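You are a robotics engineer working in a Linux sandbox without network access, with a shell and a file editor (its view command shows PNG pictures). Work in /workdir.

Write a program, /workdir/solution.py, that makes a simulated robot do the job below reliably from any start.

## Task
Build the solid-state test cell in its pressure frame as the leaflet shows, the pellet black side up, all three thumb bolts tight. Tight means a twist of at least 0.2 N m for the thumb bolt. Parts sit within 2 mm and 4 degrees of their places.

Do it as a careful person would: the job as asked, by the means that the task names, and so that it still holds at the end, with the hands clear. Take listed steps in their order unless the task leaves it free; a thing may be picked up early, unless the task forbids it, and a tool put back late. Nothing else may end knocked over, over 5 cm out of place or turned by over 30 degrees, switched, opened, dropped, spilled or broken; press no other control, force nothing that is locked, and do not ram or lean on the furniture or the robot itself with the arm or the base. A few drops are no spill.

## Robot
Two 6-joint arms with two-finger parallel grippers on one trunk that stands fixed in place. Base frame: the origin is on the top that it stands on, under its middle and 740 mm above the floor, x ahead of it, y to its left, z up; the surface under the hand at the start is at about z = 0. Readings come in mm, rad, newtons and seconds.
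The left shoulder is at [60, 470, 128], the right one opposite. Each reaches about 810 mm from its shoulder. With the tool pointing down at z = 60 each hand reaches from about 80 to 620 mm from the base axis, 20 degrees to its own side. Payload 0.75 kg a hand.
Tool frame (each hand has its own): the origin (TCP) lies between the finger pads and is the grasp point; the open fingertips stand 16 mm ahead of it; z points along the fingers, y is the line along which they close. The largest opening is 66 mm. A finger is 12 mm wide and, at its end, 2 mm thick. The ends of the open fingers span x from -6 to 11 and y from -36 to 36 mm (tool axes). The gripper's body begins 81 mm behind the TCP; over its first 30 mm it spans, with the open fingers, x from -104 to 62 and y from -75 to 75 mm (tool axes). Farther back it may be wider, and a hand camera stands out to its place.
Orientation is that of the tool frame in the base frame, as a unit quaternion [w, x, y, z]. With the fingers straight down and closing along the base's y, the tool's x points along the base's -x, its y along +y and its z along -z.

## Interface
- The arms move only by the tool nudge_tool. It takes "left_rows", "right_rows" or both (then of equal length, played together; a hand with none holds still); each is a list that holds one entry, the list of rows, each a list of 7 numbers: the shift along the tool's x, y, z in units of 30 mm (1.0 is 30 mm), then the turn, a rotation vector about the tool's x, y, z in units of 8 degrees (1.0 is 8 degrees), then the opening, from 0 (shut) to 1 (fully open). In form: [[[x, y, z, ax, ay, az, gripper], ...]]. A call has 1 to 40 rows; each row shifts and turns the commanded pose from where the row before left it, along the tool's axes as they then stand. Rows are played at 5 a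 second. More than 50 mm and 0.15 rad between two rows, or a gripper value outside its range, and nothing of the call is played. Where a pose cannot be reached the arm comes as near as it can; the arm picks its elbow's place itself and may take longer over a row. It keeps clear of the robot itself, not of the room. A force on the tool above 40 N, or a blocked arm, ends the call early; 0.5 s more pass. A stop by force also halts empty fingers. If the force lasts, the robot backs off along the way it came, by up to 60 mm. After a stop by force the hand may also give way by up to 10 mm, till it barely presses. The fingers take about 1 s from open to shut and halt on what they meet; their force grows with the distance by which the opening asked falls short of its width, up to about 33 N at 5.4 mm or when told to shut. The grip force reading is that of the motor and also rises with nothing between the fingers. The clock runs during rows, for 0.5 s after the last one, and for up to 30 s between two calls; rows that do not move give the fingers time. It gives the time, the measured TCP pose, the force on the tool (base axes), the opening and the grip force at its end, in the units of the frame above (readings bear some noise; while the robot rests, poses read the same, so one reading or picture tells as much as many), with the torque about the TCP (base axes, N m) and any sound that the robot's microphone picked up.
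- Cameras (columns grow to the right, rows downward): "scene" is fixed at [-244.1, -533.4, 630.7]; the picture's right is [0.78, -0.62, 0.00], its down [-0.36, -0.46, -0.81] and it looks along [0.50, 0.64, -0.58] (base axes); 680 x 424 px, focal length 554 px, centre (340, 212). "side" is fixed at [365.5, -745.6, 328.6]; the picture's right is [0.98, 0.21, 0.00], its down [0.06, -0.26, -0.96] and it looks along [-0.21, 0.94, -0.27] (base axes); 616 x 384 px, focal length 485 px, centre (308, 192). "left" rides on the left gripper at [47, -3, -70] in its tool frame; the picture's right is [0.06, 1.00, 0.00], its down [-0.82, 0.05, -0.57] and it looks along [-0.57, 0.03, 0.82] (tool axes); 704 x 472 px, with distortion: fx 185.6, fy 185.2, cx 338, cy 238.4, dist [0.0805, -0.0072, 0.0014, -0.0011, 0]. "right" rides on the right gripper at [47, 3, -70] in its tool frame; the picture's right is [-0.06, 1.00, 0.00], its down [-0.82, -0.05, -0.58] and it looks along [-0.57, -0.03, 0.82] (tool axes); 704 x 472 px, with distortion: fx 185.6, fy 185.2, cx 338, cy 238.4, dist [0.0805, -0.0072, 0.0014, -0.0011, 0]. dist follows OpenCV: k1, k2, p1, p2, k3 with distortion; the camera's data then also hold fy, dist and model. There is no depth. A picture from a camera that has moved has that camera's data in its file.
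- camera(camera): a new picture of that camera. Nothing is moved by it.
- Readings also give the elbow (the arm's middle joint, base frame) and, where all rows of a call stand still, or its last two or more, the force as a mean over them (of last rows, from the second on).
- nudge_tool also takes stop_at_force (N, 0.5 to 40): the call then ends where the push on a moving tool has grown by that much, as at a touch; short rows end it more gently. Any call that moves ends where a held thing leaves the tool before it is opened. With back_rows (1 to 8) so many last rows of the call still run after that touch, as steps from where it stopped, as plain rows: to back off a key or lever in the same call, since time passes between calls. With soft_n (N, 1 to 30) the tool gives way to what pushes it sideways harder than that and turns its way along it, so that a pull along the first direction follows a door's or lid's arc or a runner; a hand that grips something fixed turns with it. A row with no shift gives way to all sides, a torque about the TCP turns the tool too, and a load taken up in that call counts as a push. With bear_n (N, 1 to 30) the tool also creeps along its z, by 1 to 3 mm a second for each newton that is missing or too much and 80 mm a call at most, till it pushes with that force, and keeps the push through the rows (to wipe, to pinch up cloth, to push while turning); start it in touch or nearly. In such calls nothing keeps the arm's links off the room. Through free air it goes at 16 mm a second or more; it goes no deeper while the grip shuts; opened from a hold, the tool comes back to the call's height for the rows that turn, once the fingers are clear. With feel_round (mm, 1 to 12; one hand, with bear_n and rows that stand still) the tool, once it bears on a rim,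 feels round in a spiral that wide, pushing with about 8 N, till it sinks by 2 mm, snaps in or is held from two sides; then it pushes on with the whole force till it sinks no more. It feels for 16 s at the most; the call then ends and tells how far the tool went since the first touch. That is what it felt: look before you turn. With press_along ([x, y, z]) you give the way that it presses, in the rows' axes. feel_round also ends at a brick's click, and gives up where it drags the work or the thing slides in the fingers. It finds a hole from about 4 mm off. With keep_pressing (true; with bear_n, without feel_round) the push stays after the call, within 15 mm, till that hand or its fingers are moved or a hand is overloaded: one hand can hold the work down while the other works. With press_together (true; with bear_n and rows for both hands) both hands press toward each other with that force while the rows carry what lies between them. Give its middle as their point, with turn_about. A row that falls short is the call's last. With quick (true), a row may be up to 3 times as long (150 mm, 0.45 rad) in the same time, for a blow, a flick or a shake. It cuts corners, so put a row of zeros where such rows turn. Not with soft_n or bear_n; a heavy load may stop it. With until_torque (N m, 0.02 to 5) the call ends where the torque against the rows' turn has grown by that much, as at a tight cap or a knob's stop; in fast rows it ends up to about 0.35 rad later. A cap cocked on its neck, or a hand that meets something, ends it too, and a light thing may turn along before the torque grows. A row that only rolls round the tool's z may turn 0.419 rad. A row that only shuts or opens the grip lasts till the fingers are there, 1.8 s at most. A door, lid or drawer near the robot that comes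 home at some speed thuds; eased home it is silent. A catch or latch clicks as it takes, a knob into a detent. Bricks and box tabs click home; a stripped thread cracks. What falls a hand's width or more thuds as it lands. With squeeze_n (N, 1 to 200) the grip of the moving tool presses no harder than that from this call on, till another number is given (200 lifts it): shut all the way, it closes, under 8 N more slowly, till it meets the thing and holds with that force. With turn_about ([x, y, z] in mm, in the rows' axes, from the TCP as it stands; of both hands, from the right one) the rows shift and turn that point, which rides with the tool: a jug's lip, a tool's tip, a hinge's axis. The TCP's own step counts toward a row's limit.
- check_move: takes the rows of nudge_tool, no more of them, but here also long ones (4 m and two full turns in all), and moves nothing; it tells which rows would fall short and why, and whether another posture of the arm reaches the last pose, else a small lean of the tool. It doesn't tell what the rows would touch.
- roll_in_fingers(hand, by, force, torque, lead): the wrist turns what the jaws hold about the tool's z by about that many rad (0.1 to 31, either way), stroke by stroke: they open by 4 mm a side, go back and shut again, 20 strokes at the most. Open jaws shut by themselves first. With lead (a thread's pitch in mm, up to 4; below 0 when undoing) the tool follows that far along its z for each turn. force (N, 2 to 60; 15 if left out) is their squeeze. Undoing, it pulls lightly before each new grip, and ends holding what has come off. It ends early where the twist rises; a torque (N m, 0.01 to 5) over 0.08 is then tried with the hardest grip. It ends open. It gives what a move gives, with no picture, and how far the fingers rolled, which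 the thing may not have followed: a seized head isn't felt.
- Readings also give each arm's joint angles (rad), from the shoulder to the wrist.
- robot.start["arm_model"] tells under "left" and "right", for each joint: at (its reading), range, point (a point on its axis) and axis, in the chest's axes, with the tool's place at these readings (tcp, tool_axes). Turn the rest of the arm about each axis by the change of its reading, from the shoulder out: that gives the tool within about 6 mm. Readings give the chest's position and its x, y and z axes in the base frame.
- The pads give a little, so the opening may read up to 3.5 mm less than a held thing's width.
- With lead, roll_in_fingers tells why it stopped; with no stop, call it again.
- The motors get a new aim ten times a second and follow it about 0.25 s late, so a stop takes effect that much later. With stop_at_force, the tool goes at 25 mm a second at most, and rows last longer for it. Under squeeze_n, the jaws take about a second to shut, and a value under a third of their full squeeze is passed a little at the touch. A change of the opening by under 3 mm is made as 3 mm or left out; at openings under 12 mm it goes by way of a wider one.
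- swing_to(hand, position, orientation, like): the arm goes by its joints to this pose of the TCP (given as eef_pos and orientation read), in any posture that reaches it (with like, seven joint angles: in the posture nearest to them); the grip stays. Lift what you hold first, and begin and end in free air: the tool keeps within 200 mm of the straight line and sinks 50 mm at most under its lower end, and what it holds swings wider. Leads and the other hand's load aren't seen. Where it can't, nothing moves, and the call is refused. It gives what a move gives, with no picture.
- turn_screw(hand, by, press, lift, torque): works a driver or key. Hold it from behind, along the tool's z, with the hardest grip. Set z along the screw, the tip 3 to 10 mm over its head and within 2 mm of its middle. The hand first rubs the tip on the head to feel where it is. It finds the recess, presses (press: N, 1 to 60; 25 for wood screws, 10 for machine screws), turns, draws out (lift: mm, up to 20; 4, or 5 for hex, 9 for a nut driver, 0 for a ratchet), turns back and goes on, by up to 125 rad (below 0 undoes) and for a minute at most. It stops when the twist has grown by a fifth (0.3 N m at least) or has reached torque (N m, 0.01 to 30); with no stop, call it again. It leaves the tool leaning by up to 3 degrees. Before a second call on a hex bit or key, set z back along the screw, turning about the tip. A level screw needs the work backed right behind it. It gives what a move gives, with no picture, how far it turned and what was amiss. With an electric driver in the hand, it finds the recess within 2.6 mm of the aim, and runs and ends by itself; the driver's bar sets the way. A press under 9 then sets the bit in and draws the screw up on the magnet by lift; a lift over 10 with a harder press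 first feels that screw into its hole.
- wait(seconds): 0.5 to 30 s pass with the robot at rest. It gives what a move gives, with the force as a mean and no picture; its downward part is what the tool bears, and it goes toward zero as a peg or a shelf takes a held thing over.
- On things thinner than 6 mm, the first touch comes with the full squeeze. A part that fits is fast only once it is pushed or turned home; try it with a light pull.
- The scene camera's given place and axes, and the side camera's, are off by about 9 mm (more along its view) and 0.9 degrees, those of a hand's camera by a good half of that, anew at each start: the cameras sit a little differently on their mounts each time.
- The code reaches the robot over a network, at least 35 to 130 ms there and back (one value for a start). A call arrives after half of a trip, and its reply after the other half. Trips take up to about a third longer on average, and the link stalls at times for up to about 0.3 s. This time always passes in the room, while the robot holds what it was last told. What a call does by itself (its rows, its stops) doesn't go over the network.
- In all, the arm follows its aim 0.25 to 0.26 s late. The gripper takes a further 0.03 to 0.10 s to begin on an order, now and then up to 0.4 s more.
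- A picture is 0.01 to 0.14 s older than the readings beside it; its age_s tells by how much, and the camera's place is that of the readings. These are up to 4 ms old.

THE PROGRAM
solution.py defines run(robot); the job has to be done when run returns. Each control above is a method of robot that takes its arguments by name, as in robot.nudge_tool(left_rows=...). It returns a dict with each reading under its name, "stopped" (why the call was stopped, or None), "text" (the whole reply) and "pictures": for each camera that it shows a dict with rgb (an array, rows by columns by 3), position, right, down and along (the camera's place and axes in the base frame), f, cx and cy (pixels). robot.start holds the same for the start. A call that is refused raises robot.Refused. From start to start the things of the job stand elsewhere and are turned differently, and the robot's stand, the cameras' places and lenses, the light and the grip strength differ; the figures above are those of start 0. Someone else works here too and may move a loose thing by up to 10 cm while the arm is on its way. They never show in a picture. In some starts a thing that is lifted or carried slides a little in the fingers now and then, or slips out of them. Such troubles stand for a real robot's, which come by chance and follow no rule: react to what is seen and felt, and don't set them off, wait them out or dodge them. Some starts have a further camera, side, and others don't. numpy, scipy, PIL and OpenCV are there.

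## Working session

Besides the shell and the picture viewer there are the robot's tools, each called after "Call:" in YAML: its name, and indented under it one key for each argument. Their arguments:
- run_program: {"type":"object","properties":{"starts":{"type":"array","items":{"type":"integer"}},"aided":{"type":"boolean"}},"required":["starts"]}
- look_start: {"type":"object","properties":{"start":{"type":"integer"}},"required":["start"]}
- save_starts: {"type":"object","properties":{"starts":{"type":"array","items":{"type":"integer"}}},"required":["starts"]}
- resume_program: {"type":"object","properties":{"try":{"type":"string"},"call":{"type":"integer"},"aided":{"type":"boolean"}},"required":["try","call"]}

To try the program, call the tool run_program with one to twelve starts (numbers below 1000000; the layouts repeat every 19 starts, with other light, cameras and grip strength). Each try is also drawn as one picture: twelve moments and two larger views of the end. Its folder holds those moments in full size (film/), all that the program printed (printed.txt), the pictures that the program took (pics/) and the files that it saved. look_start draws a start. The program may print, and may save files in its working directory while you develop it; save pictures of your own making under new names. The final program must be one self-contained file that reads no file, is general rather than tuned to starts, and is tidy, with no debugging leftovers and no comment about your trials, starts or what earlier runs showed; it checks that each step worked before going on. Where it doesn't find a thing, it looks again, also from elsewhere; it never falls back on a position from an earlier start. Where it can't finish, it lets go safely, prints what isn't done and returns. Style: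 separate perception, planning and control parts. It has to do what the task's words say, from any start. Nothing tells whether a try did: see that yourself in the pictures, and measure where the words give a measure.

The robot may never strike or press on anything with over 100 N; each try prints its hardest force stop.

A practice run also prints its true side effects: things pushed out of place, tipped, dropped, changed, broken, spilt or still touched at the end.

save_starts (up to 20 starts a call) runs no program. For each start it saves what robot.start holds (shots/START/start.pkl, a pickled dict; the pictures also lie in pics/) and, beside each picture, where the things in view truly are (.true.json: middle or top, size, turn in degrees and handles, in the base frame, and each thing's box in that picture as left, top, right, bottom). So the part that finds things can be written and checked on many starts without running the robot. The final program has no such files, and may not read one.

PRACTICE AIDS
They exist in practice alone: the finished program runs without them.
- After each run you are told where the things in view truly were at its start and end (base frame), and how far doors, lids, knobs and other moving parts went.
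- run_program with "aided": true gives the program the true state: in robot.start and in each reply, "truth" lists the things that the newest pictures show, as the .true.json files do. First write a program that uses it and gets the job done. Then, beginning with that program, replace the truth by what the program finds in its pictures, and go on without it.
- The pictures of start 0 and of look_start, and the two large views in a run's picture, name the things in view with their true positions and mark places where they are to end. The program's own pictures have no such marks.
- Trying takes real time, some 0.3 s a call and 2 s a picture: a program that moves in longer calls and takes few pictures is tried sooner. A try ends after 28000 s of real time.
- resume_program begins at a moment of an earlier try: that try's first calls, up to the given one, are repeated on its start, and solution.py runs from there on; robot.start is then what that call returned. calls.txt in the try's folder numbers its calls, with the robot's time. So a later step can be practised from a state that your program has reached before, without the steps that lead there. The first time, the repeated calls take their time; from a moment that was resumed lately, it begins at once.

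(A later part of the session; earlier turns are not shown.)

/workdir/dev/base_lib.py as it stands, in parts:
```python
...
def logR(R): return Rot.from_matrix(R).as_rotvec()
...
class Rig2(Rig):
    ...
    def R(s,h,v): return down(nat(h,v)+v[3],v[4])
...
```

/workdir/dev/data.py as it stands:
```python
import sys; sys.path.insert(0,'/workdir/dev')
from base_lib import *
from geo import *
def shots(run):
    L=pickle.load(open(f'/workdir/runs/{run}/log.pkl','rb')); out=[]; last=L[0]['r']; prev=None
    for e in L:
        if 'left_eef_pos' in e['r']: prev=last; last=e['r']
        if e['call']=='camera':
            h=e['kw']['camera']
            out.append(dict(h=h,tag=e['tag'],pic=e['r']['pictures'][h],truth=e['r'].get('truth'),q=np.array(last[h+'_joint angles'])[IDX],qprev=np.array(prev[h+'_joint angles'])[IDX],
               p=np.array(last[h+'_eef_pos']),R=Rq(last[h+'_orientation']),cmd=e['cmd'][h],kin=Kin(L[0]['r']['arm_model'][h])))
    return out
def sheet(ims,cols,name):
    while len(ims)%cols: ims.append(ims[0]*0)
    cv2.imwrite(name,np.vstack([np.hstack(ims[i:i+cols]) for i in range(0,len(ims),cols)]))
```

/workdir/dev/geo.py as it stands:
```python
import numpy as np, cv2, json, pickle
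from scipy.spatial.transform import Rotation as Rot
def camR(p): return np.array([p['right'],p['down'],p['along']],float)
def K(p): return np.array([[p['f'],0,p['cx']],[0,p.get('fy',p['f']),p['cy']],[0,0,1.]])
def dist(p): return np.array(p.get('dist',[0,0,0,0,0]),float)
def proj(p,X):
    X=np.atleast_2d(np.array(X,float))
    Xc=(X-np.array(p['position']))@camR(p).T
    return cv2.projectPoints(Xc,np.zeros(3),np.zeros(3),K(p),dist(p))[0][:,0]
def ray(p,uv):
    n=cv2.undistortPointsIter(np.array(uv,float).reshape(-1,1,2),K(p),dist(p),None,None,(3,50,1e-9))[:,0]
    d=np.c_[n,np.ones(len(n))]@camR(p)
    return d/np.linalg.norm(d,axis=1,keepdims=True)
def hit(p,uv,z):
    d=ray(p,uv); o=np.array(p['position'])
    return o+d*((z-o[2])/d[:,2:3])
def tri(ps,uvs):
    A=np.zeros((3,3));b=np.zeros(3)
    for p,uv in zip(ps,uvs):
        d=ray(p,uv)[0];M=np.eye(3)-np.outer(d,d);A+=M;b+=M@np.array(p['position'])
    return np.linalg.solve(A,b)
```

View /workdir/tmp/a.png

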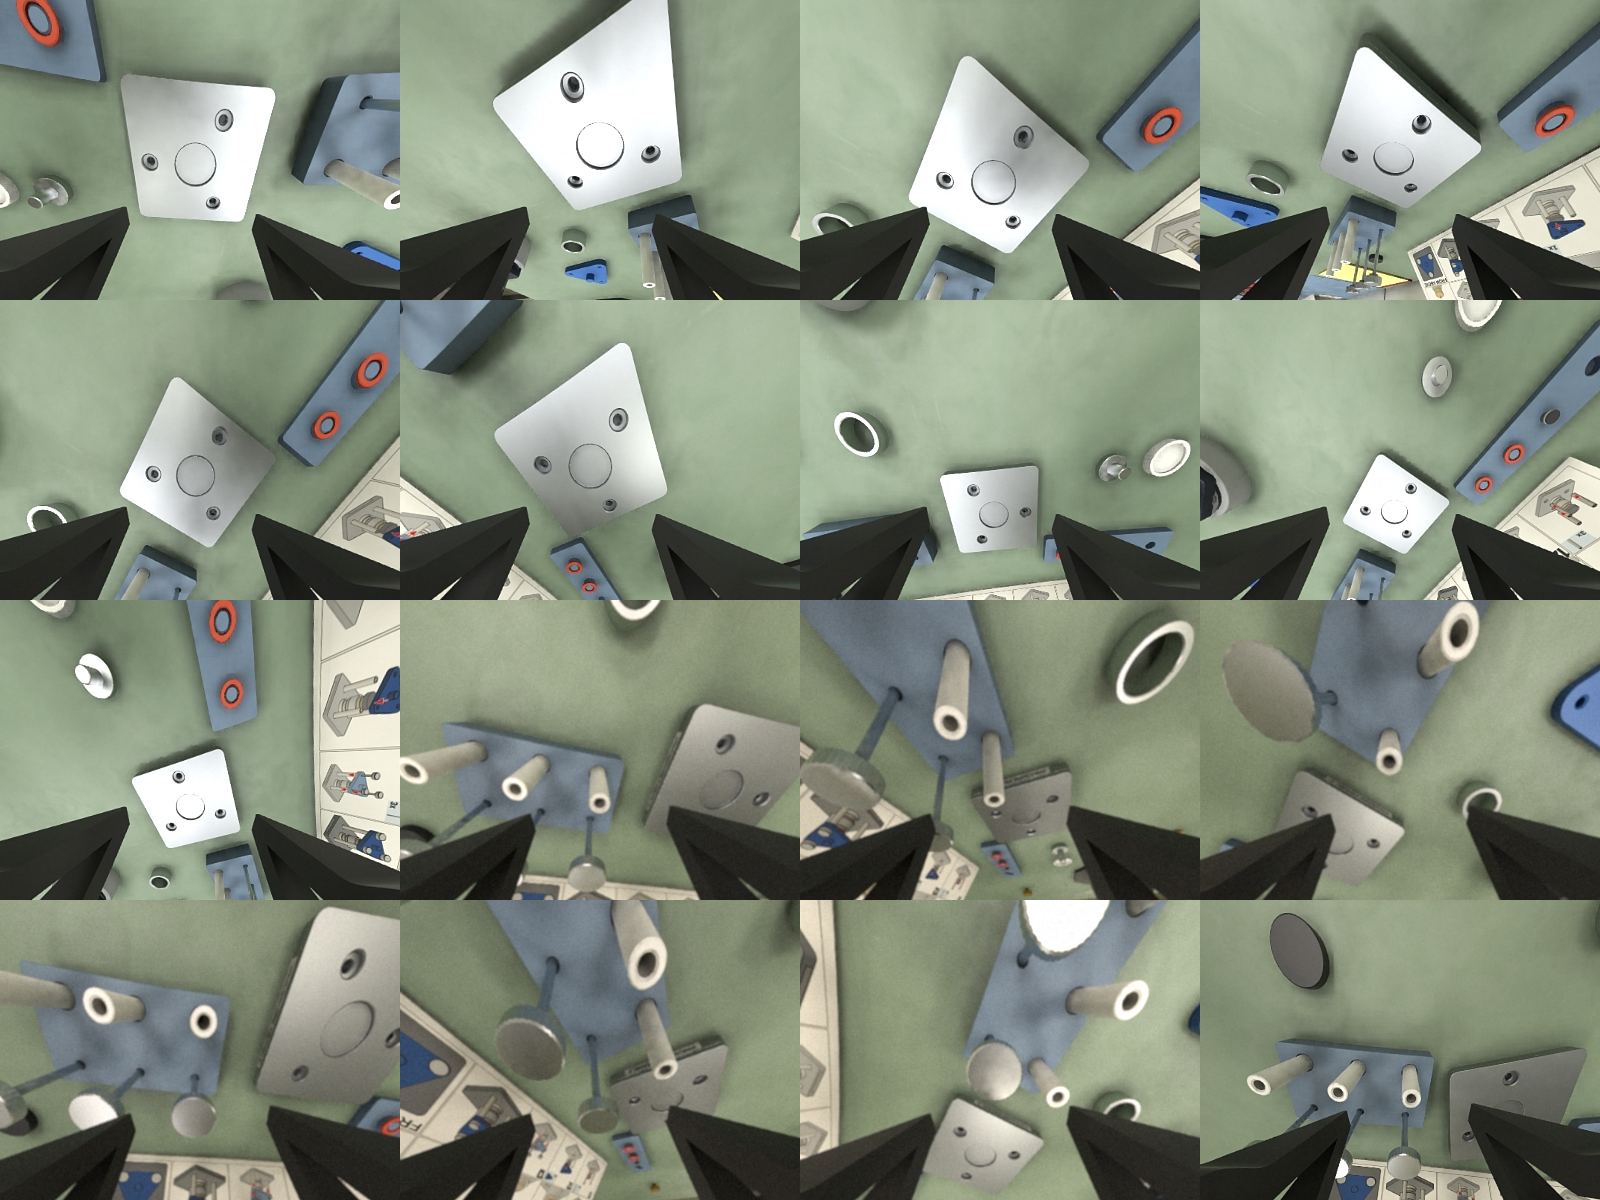

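View /workdir/tmp/b.png

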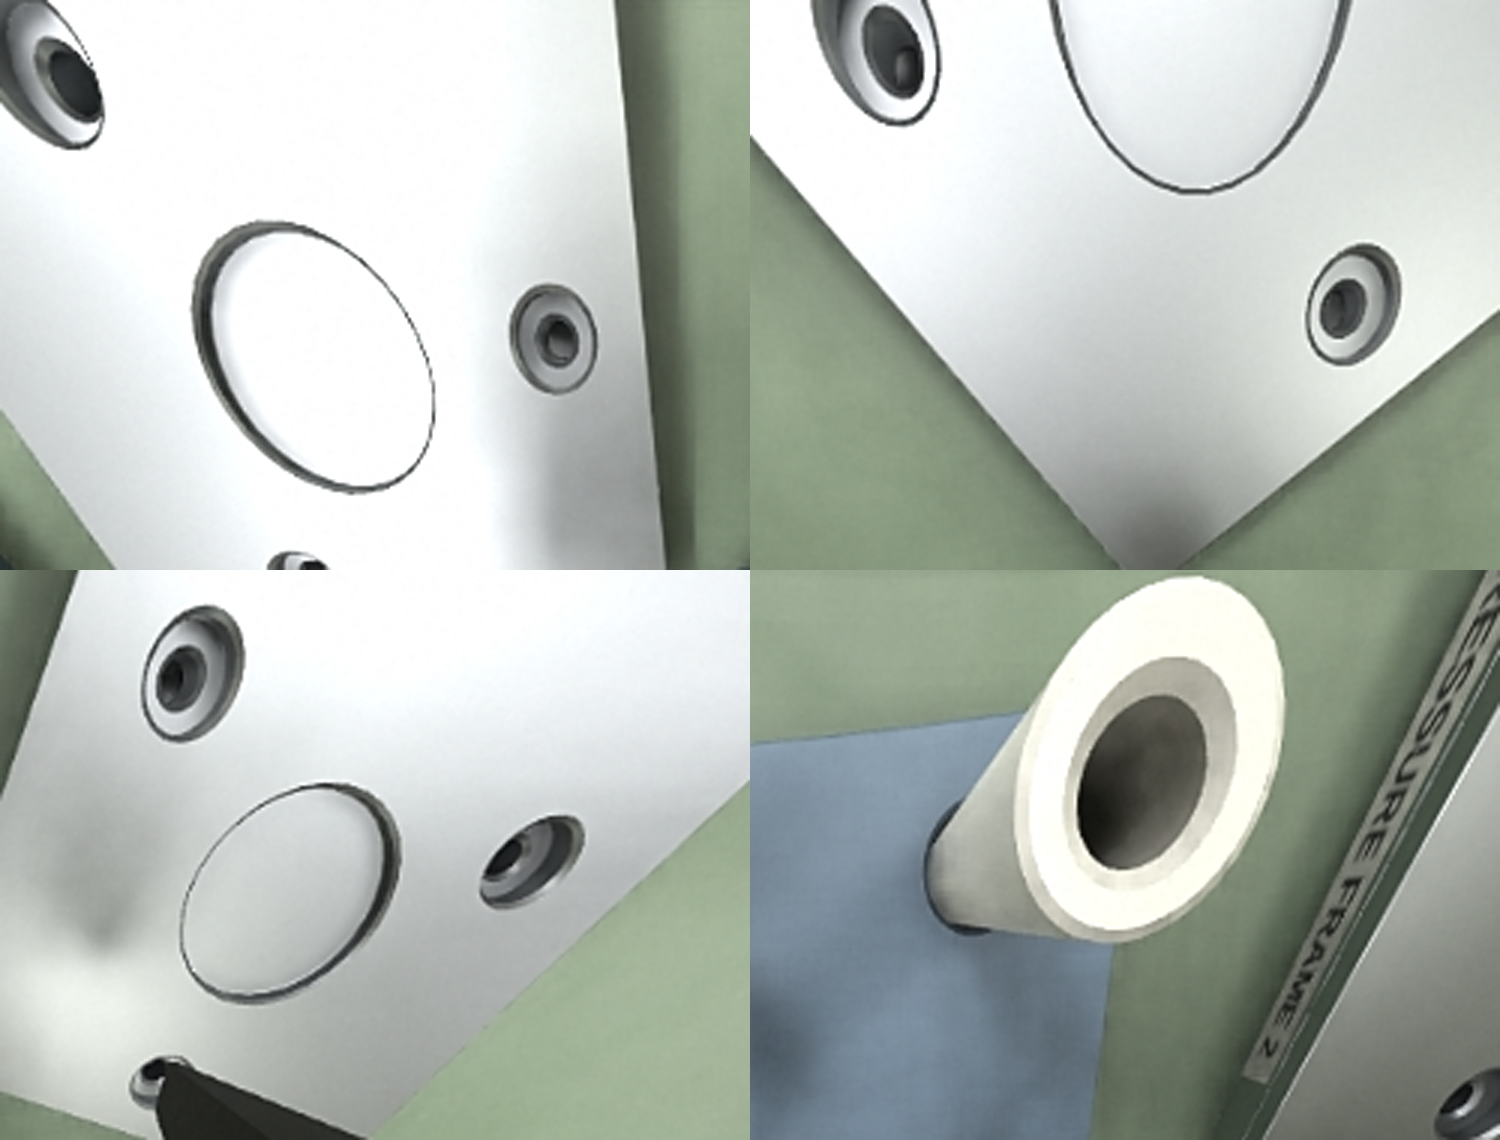

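```bash
cd /workdir; cat > dev/fit0.py <<'EOF'
import numpy as np, cv2
from scipy.spatial.transform import Rotation as Rot
def rv(v): return cv2.Rodrigues(np.asarray(v,float))[0]
MIX=np.array([[.333,.333,.333],[-2.0,2.0,0],[.6,.6,-1.2]],np.float32)
class Pic:
    def __init__(s,p):
        s.rgb=p['rgb']; s.f=np.array([p['f'],p.get('fy',p['f'])]); s.c=np.array([p['cx'],p['cy']]); s.d=np.array(p.get('dist',[0]*5),float)
        im=p['rgb'].astype(np.float32)@MIX.T
        im[:,:,0]=cv2.GaussianBlur(im[:,:,0],(0,0),0.5); im[:,:,1:]=cv2.GaussianBlur(im[:,:,1:],(0,0),0.9)
        s.im=im
    def px(s,Xc):
        x=Xc[...,:2]/np.maximum(Xc[...,2:],1e-3); r2=np.minimum((x*x).sum(-1,keepdims=True),12); k1,k2,p1,p2,_=s.d
        xy=x[...,:1]*x[...,1:]
        t=np.concatenate([2*p1*xy+p2*(r2+2*x[...,:1]**2),p1*(r2+2*x[...,1:]**2)+2*p2*xy],-1)
        return (x*(1+k1*r2+k2*r2*r2)+t)*s.f+s.c+OFF
    def edges(s,uv,n,reach):
        t=np.arange(-reach-1,reach+1.01,0.5); tg=n[:,::-1]*[1,-1]
        P=0
        for o in(-1,0,1):
            g=(uv+o*tg)[:,None]+t[None,:,None]*n[:,None]
            P=P+cv2.remap(s.im,g.astype(np.float32),None,cv2.INTER_CUBIC,borderMode=cv2.BORDER_REPLICATE)/3
        D=P[:,2:]-P[:,:-2]
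        G=np.linalg.norm(D,axis=2)/(P[:,:,0].mean(1,keepdims=True)*0.5+40)
        a,b,c=G[:,:-2],G[:,1:-1],G[:,2:]
        peak=(b>=a)&(b>c)
        off=t[2:-2]+0.25*(a-c)/np.minimum(a-2*b+c,-1e-9)
        return off,np.where(peak,b,0),D[:,1:-1]
OFF=np.array([0.,0.])
def circle(c,r,n):
    a=np.arange(n)*2*np.pi/n; u=np.c_[np.cos(a),np.sin(a),0*a]
    return np.array(c)+r*u,np.c_[-u[:,1],u[:,0],0*a]
def rounded(corners,r,z,step):
    X=[];T=[];C=np.array(corners,float);m=len(C)
    for i in range(m):
        a,b,c=C[i],C[(i+1)%m],C[(i+2)%m]; d=(b-a)/np.linalg.norm(b-a); n=np.array([d[1],-d[0]])
        for t in np.linspace(0,1,step): X.append(a+(b-a)*t+r*n);T.append(d)
        d2=(c-b)/np.linalg.norm(c-b); turn=np.arccos(d@d2)
        for t in np.linspace(0,turn,6)[1:-1]:
            nn=n*np.cos(t)+d*np.sin(t); X.append(b+r*nn);T.append([-nn[1],nn[0]])
    X=np.array(X);T=np.array(T)
    return np.c_[X,np.full(len(X),z)],np.c_[T,0*T[:,0]]
def fingers(pic):
    v=pic.rgb.max(2); m=(cv2.GaussianBlur(v,(0,0),1.5)<62).astype(np.uint8); m[:190]=0
    m=cv2.morphologyEx(m,cv2.MORPH_OPEN,np.ones((5,5),np.uint8))
    n,l,st,_=cv2.connectedComponentsWithStats(m); m=np.isin(l,[i for i in range(1,n) if st[i,4]>3000]).astype(np.uint8)
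    return cv2.dilate(m,np.ones((9,9),np.uint8))
def match(pic,Xc,Tc,reach,mask=None,sig=None):
    uv=pic.px(Xc); tg=pic.px(Xc+0.1*Tc)-uv; tg/=np.linalg.norm(tg,axis=1,keepdims=True)+1e-12; n=np.c_[tg[:,1],-tg[:,0]]
    H,W=pic.rgb.shape[:2]
    ok=(uv[:,0]>3)&(uv[:,0]<W-4)&(uv[:,1]>3)&(uv[:,1]<H-4)&(Xc[:,2]>5)
    if mask is not None: ok&=mask[np.clip(uv[:,1].astype(int),0,H-1),np.clip(uv[:,0].astype(int),0,W-1)]==0
    off,G,D=pic.edges(uv,n,reach)
    sc=np.minimum(G,0.35)*np.exp(-0.5*(off/(sig or reach*0.7))**2)
    k=sc.argmax(1); i=np.arange(len(k))
    w=np.clip((G[i,k]-0.03)/0.1,0,1)*ok
    return uv+n*off[i,k][:,None],n,w
def fit(pic,model,x0,prior,reaches=(8,5,3,2,2),mask=None):
    x=np.array(x0,float); x0=x.copy(); Pi=np.diag(1/np.array(prior,float)**2); h=np.minimum(np.array(prior)*1e-3,1e-2)
    for reach in reaches:
        Xc,Tc=model(x); e,n,w=match(pic,Xc,Tc,reach,mask)
        for it in range(4):
            r=((pic.px(model(x)[0])-e)*n).sum(1)
            J=np.array([(((pic.px(model(x+h[k]*np.eye(len(x))[k])[0])-e)*n).sum(1)-r)/h[k] for k in range(len(x))]).T
            s=max(0.3,reach*0.2*(0.7**it)); W=w/(1+(r/s)**2)**2/1.0
            A=J.T@(J*W[:,None])+Pi; x-=np.linalg.solve(A,J.T@(W*r)+Pi@(x-x0))
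    r=((pic.px(model(x)[0])-e)*n).sum(1)
    return x,dict(r=r,w=w,e=e,n=n,inl=float((w*(np.abs(r)<0.7)).sum()),A=A,uv=pic.px(model(x)[0]))
def shift_search(pic,Xc,Tc,rng,mask=None):
    uv=pic.px(Xc); tg=pic.px(Xc+0.1*Tc)-uv; tg/=np.linalg.norm(tg,axis=1,keepdims=True); n=np.c_[tg[:,1],-tg[:,0]]
    im=cv2.GaussianBlur(pic.im,(0,0),1.5); gx=cv2.Sobel(im,-1,1,0)/8; gy=cv2.Sobel(im,-1,0,1)/8; L=im[:,:,:1]*.5+40
    gx/=L;gy/=L
    if mask is not None: gx[mask>0]=0;gy[mask>0]=0
    P=rng+1; gx=np.pad(gx,((P,P),(P,P),(0,0)));gy=np.pad(gy,((P,P),(P,P),(0,0))); S=np.zeros((2*rng+1,2*rng+1));H,W=pic.rgb.shape[:2]
    for (u,v),nn in zip(np.round(uv).astype(int),n):
        if 0<=u<W and 0<=v<H:
            sl=(slice(v+1,v+2+2*rng),slice(u+1,u+2+2*rng)); S+=np.minimum(np.linalg.norm(gx[sl]*nn[0]+gy[sl]*nn[1],axis=2),0.06)-0.5*np.minimum(np.linalg.norm(gx[sl]*nn[1]-gy[sl]*nn[0],axis=2),0.06)
    k=np.unravel_index(S.argmax(),S.shape); return np.array([k[1]-rng,k[0]-rng])
EOF
cat > dev/an6.py <<'EOF'
from data import *
from fit0 import *
import sys
def base_model(half=62,rc=8,zt=21):
    a=half-rc
    return rounded([(a,-a),(a,a),(-a,a),(-a,-a)],rc,zt,30)
def fit_base(s):
    pic=Pic(s['pic']); t=[t for t in s['truth'] if t['name']=='pressure frame base']
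    if not t: return None
    t=t[0]; Rb=rv([0,0,np.radians(t['yaw'])]); pb=np.r_[t['centre'][:2],0]
    X,T=base_model(); X=X@Rb.T+pb; T=T@Rb.T
    R0=Rot.from_matrix(camR(s['pic'])).as_matrix(); c0=np.array(s['pic']['position']); mask=fingers(pic)
    d=shift_search(pic,(X-c0)@R0.T,T@R0.T,35,mask)
    uv=pic.px((pb+[0,0,21]-c0)@R0.T); a=ray(s['pic'],uv)[0]@R0.T; b=ray(s['pic'],uv+d)[0]@R0.T
    R1=rv(np.cross(a,b))@R0
    def model(x): R=R1@rv(x[3:]).T; return (X-c0-x[:3])@R.T,T@R.T
    x,info=fit(pic,model,np.zeros(6),[15,15,15,.1,.1,.1],(10,8,5,3,2,2),mask)
    s['Rc']=R1@rv(x[3:]).T; s['c']=c0+x[:3]; s['info']=info; s['P']=pic; s['Rb']=Rb; s['pb']=pb; s['R0']=R0; s['mask']=mask
    return s
if __name__=='__main__':
    np.set_printoptions(linewidth=200,suppress=True,precision=2)
    S=[x for x in shots('011_start0') if x['tag']=='base']; ims=[]
    for s in S:
        fit_base(s); i=s['info']
        print(s['h'],s['q'],s['c']-s['pic']['position'],np.degrees(logR(s['Rc'].T@s['R0'])),round(i['inl']),np.median(np.abs(i['r'][i['w']>.5])).round(2))
        g=np.stack(np.meshgrid(np.arange(-70,70,.25),np.arange(-70,70,.25)),-1); W=np.dstack([g,np.full(g.shape[:2],21)])@s['Rb'].T+s['pb']
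        ims.append(cv2.remap(s['pic']['rgb'][:,:,::-1],s['P'].px((W-s['c'])@s['Rc'].T).astype(np.float32),None,cv2.INTER_CUBIC))
    m=np.median(ims,0).astype(np.uint8)
    sheet([m,ims[2],ims[-1],ims[0]],2,'tmp/a.png')
EOF
python3 dev/an6.py
```

```text
left [ 1.1   0.2   1.59 -0.    1.36 -2.09] [ 4.88  0.59 -0.14] [-0.81  1.81  4.11] 136 0.08
left [ 0.9   0.11  1.8   0.35  1.15 -1.35] [ 1.08  5.21 -1.34] [-1.16  1.83  4.31] 128 0.06
left [ 1.1   0.21  1.65  0.    1.3  -0.01] [-3.45  4.61  0.9 ] [-0.96  0.71  4.23] 132 0.06
left [ 1.1  -0.28  2.24 -0.    0.68  0.  ] [-4.5   4.33 -2.15] [-1.68  1.78  4.2 ] 134 0.05
left [1.1  0.49 1.16 0.   1.78 0.  ] [-2.67  4.05  2.35] [-0.52 -0.07  3.66] 135 0.05
left [ 1.1   0.22  1.59 -0.    1.36  2.09] [-1.65 -5.32  1.62] [0.31 1.41 4.1 ] 121 0.05
left [1.26 0.09 1.59 0.   1.49 1.05] [-5.51  0.38  2.49] [-0.16  0.76  3.82] 131 0.06
left [ 1.11 -0.07  1.71 -0.    1.54  0.01] [-3.83  4.4   1.15] [-1.07  0.79  3.9 ] 136 0.04
left [ 0.95  0.07  1.6  -0.    1.5  -1.04] [-0.41  5.99 -0.32] [-1.68  0.96  3.98] 136 0.05
left [ 1.1   0.25  1.7  -0.    1.2  -0.01] [-3.38  4.6   0.63] [-0.9   0.66  4.37] 123 0.07
right [ 1.26  0.35  1.48  0.    0.82 -0.01] [ 2.68 -0.19 -4.09] [0.71 1.38 0.33] 108 0.08
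```

View /workdir/tmp/a.png

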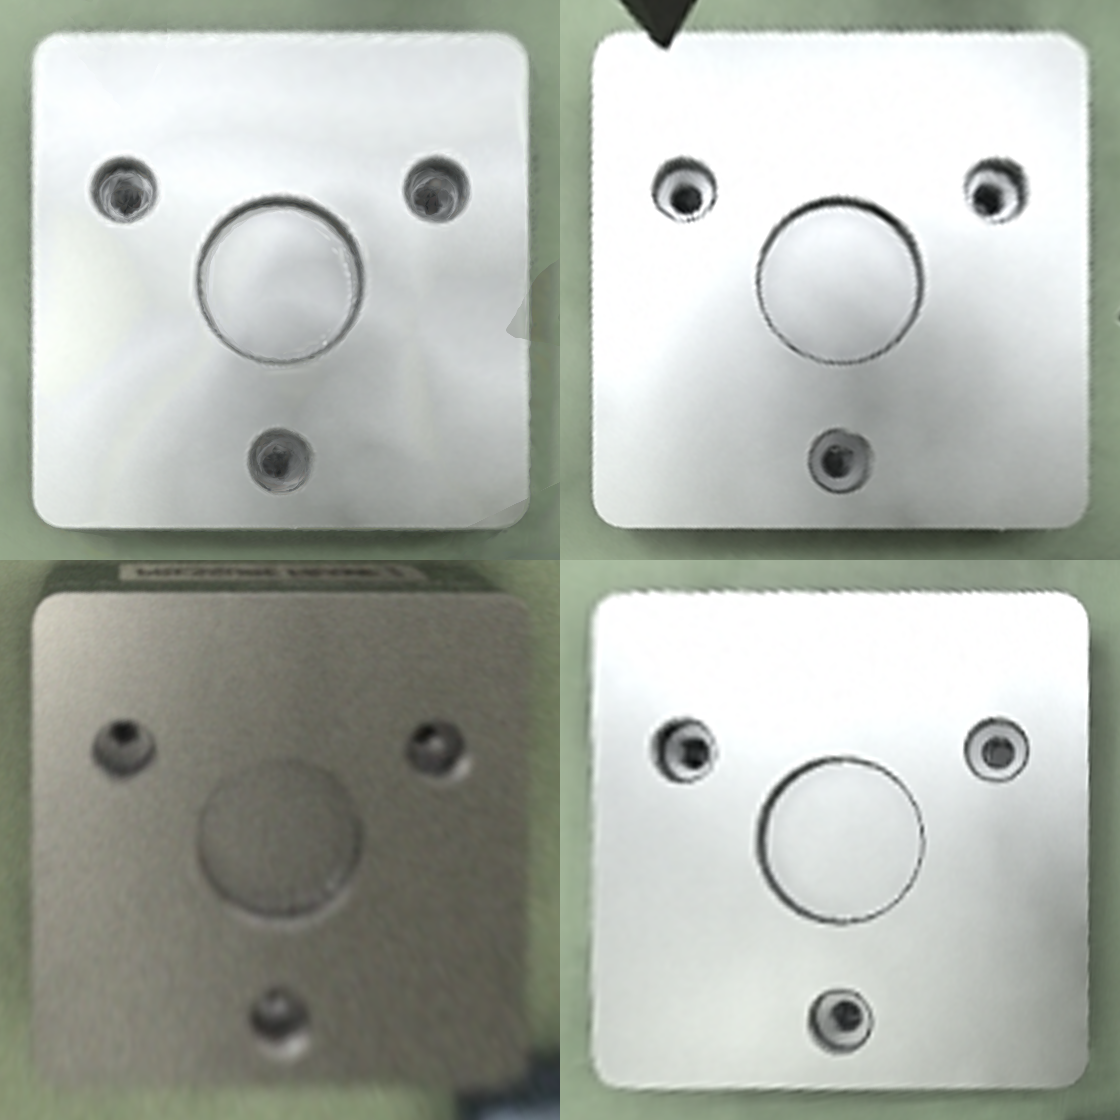

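```bash
cd /workdir; ls; ls dev runs tmp | head -150; cat dev/base_lib.py
```

```text
dev
pics
runs
shots
solution.py
start0
tmp
dev:
an1.py
an2.py
an2b.py
an3.py
an4.py
an5.py
an6.py
base_lib.py
data.py
e1.py
e2.py
e3.py
e4.py
e5.py
fit0.py
geo.py
truth.py

runs:
002_start16
003_start0
004_start0
005_start0
006_start0
006_start6
006_start8
007_start0
007_start6
007_start8
008_start4
010_start4
011_start0
011_start10
011_start14
011_start16
011_start5
011_start7

tmp:
a.png
b.png
c0.png
c1.png
c2.png
c3.png
p1.png
p2.png
scenes0.png
scenes12.png
scenes18.png
scenes6.png
import numpy as np, pickle, time
from scipy.spatial.transform import Rotation as Rot
def quat(R):
    q=Rot.from_matrix(R).as_quat(); return [float(q[3]),float(q[0]),float(q[1]),float(q[2])]
def Rq(q): return Rot.from_quat([q[1],q[2],q[3],q[0]]).as_matrix()
def rv(v): return Rot.from_rotvec(v).as_matrix()
def logR(R): return Rot.from_matrix(R).as_rotvec()
DOWN=np.diag([-1.,1,-1])
def down(yaw,tilt=0): return rv([0,0,np.radians(yaw)])@rv([0,-np.radians(tilt),0])@DOWN
IDX=[0,1,3,4,5,6]
class Kin:
    def __init__(s,m):
        s.at=np.array(m['at'])[IDX]; s.pt=np.array(m['point'])[IDX]+[0,0,128.]
        a=np.array(m['axis'])[IDX]; s.ax=a/np.linalg.norm(a,axis=1,keepdims=True)
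        s.p=np.array(m['tcp'])+[0,0,128.]; s.R=Rot.from_matrix(np.array(m['tool_axes']).T).as_matrix()
        s.rng=np.array(m['range'])[IDX]
    def fk(s,q,jac=False):
        R=np.eye(3);t=np.zeros(3);A=[];P=[]
        for i in range(6):
            A.append(R@s.ax[i]);P.append(R@s.pt[i]+t)
            Ri=rv(s.ax[i]*(q[i]-s.at[i])); t=t+R@(s.pt[i]-Ri@s.pt[i]); R=R@Ri
        p=R@s.p+t
        if jac:
            A=np.array(A);P=np.array(P)
            return p,R@s.R,np.vstack([np.cross(A,p-P).T,A.T])
        return p,R@s.R
    def ik(s,p,R,q):
        q=np.array(q,float)
        for it in range(60):
            p1,R1,J=s.fk(q,True)
            e=np.r_[p-p1,200*logR(R@R1.T)]; J=J*np.array([1,1,1,200,200,200])[:,None]
            if np.abs(e).max()<1e-4: break
            d=np.linalg.solve(J.T@J+np.eye(6)*1.,J.T@e); q+=d*min(1,0.4/np.abs(d).max())
        return q
class Rig:
    def __init__(s,robot):
        s.robot=robot; s.log=[]; s.last=robot.start
        s.kin={h:Kin(robot.start['arm_model'][h]) for h in('left','right')}
        s.cmd={}; s.grip={'left':1.,'right':1.}
        s.log.append(dict(call='start',r=robot.start))
    def call(s,name,tag=None,**kw):
        t=time.time()
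        r=getattr(s.robot,name)(**kw)
        if 'left_eef_pos' in r: s.last=r
        s.log.append(dict(call=name,kw=kw,r=r,tag=tag,cmd={h:(v[0].copy(),v[1].copy()) for h,v in s.cmd.items()},wall=time.time()-t))
        return r
    def pose(s,h): return np.array(s.last[h+'_eef_pos']),Rq(s.last[h+'_orientation'])
    def q(s,h): return np.array(s.last[h+'_joint angles'])[IDX]
    def swing(s,h,p,R,tag=None):
        s.cmd[h]=(np.array(p,float),R.copy())
        q=s.kin[h].ik(np.array(p,float),R,[np.radians(nat(h,p))*(1 if h=='right' else -1),0,1.5,0,1.5,0])
        return s.call('swing_to',tag,hand=h,position=[float(a) for a in p],orientation=quat(R),like=[float(a) for a in np.insert(q,2,0)])
    def rows(s,h,poses,grip=None):
        p0,R0=s.cmd[h]; out=[]
        if grip is not None: s.grip[h]=grip
        for p,R in poses:
            out.append([float(a) for a in np.r_[R0.T@(p-p0)/30,logR(R0.T@R)/np.radians(8),s.grip[h]]]); p0,R0=np.array(p,float),R
        s.cmd[h]=(p0,R0)
        return out
    def line(s,h,p,R=None,step=30,n=None,hold=0,grip=None,tag=None,**kw):
        p0,R0=s.cmd[h]; p=np.array(p,float); R=R0 if R is None else R
        w=logR(R0.T@R)
        n=n or int(max(1,np.ceil(np.linalg.norm(p-p0)/step),np.ceil(np.linalg.norm(w)/0.14)))
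        poses=[(p0+(p-p0)*k/n,R0@rv(w*k/n)) for k in range(1,n+1)]+[(p,R)]*hold
        return s.call('nudge_tool',tag,**{h+'_rows':[s.rows(h,poses,grip)]},**kw)
    def save(s,name='log.pkl'): pickle.dump(s.log,open(name,'wb'))
SH={'left':np.array([60,470.]),'right':np.array([60,-470.])}
def nat(h,p): d=np.array(p[:2])-SH[h]; return np.degrees(np.arctan2(d[1],d[0]))
class Rig2(Rig):
    """poses as (x,y,z,roll against the arm's plane,tilt)"""
    def __init__(s,robot): super().__init__(robot); s.st={}
    def R(s,h,v): return down(nat(h,v)+v[3],v[4])
    def jump(s,h,v):
        v=np.array(v,float); s.st[h]=v; return s.swing(h,v[:3],s.R(h,v))
    def go(s,h,*vs,step=45,hold=1,grip=None,tag=None,**kw):
        poses=[]
        for v in vs:
            v=np.array(v,float); v0=s.st[h]
            ang=abs(v[3]-v0[3])+abs(v[4]-v0[4])+abs(nat(h,v)-nat(h,v0))
            n=int(max(1,np.ceil(np.linalg.norm(v[:3]-v0[:3])/step)))
            while max(np.linalg.norm(logR(s.R(h,v0+(v-v0)*k/n).T@s.R(h,v0+(v-v0)*(k+1)/n))) for k in range(n))>0.14: n+=1
            for k in range(1,n+1):
                w=v0+(v-v0)*k/n; poses.append((w[:3],s.R(h,w)))
            s.st[h]=v
        poses+=[poses[-1]]*hold
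        for k in range(0,len(poses),40):
            r=s.call('nudge_tool',tag,**{h+'_rows':[s.rows(h,poses[k:k+40],grip)]},**kw)
            if 'out of reach' in r['text'] or r['stopped']:
                print('SHORT',r['stopped'],r['text'][-400:]); s.jump(h,s.st[h]); break
        return r

def guarded(body):
    def run(robot):
        g=Rig2(robot)
        try: body(robot,g)
        finally: g.save()
    return run
```

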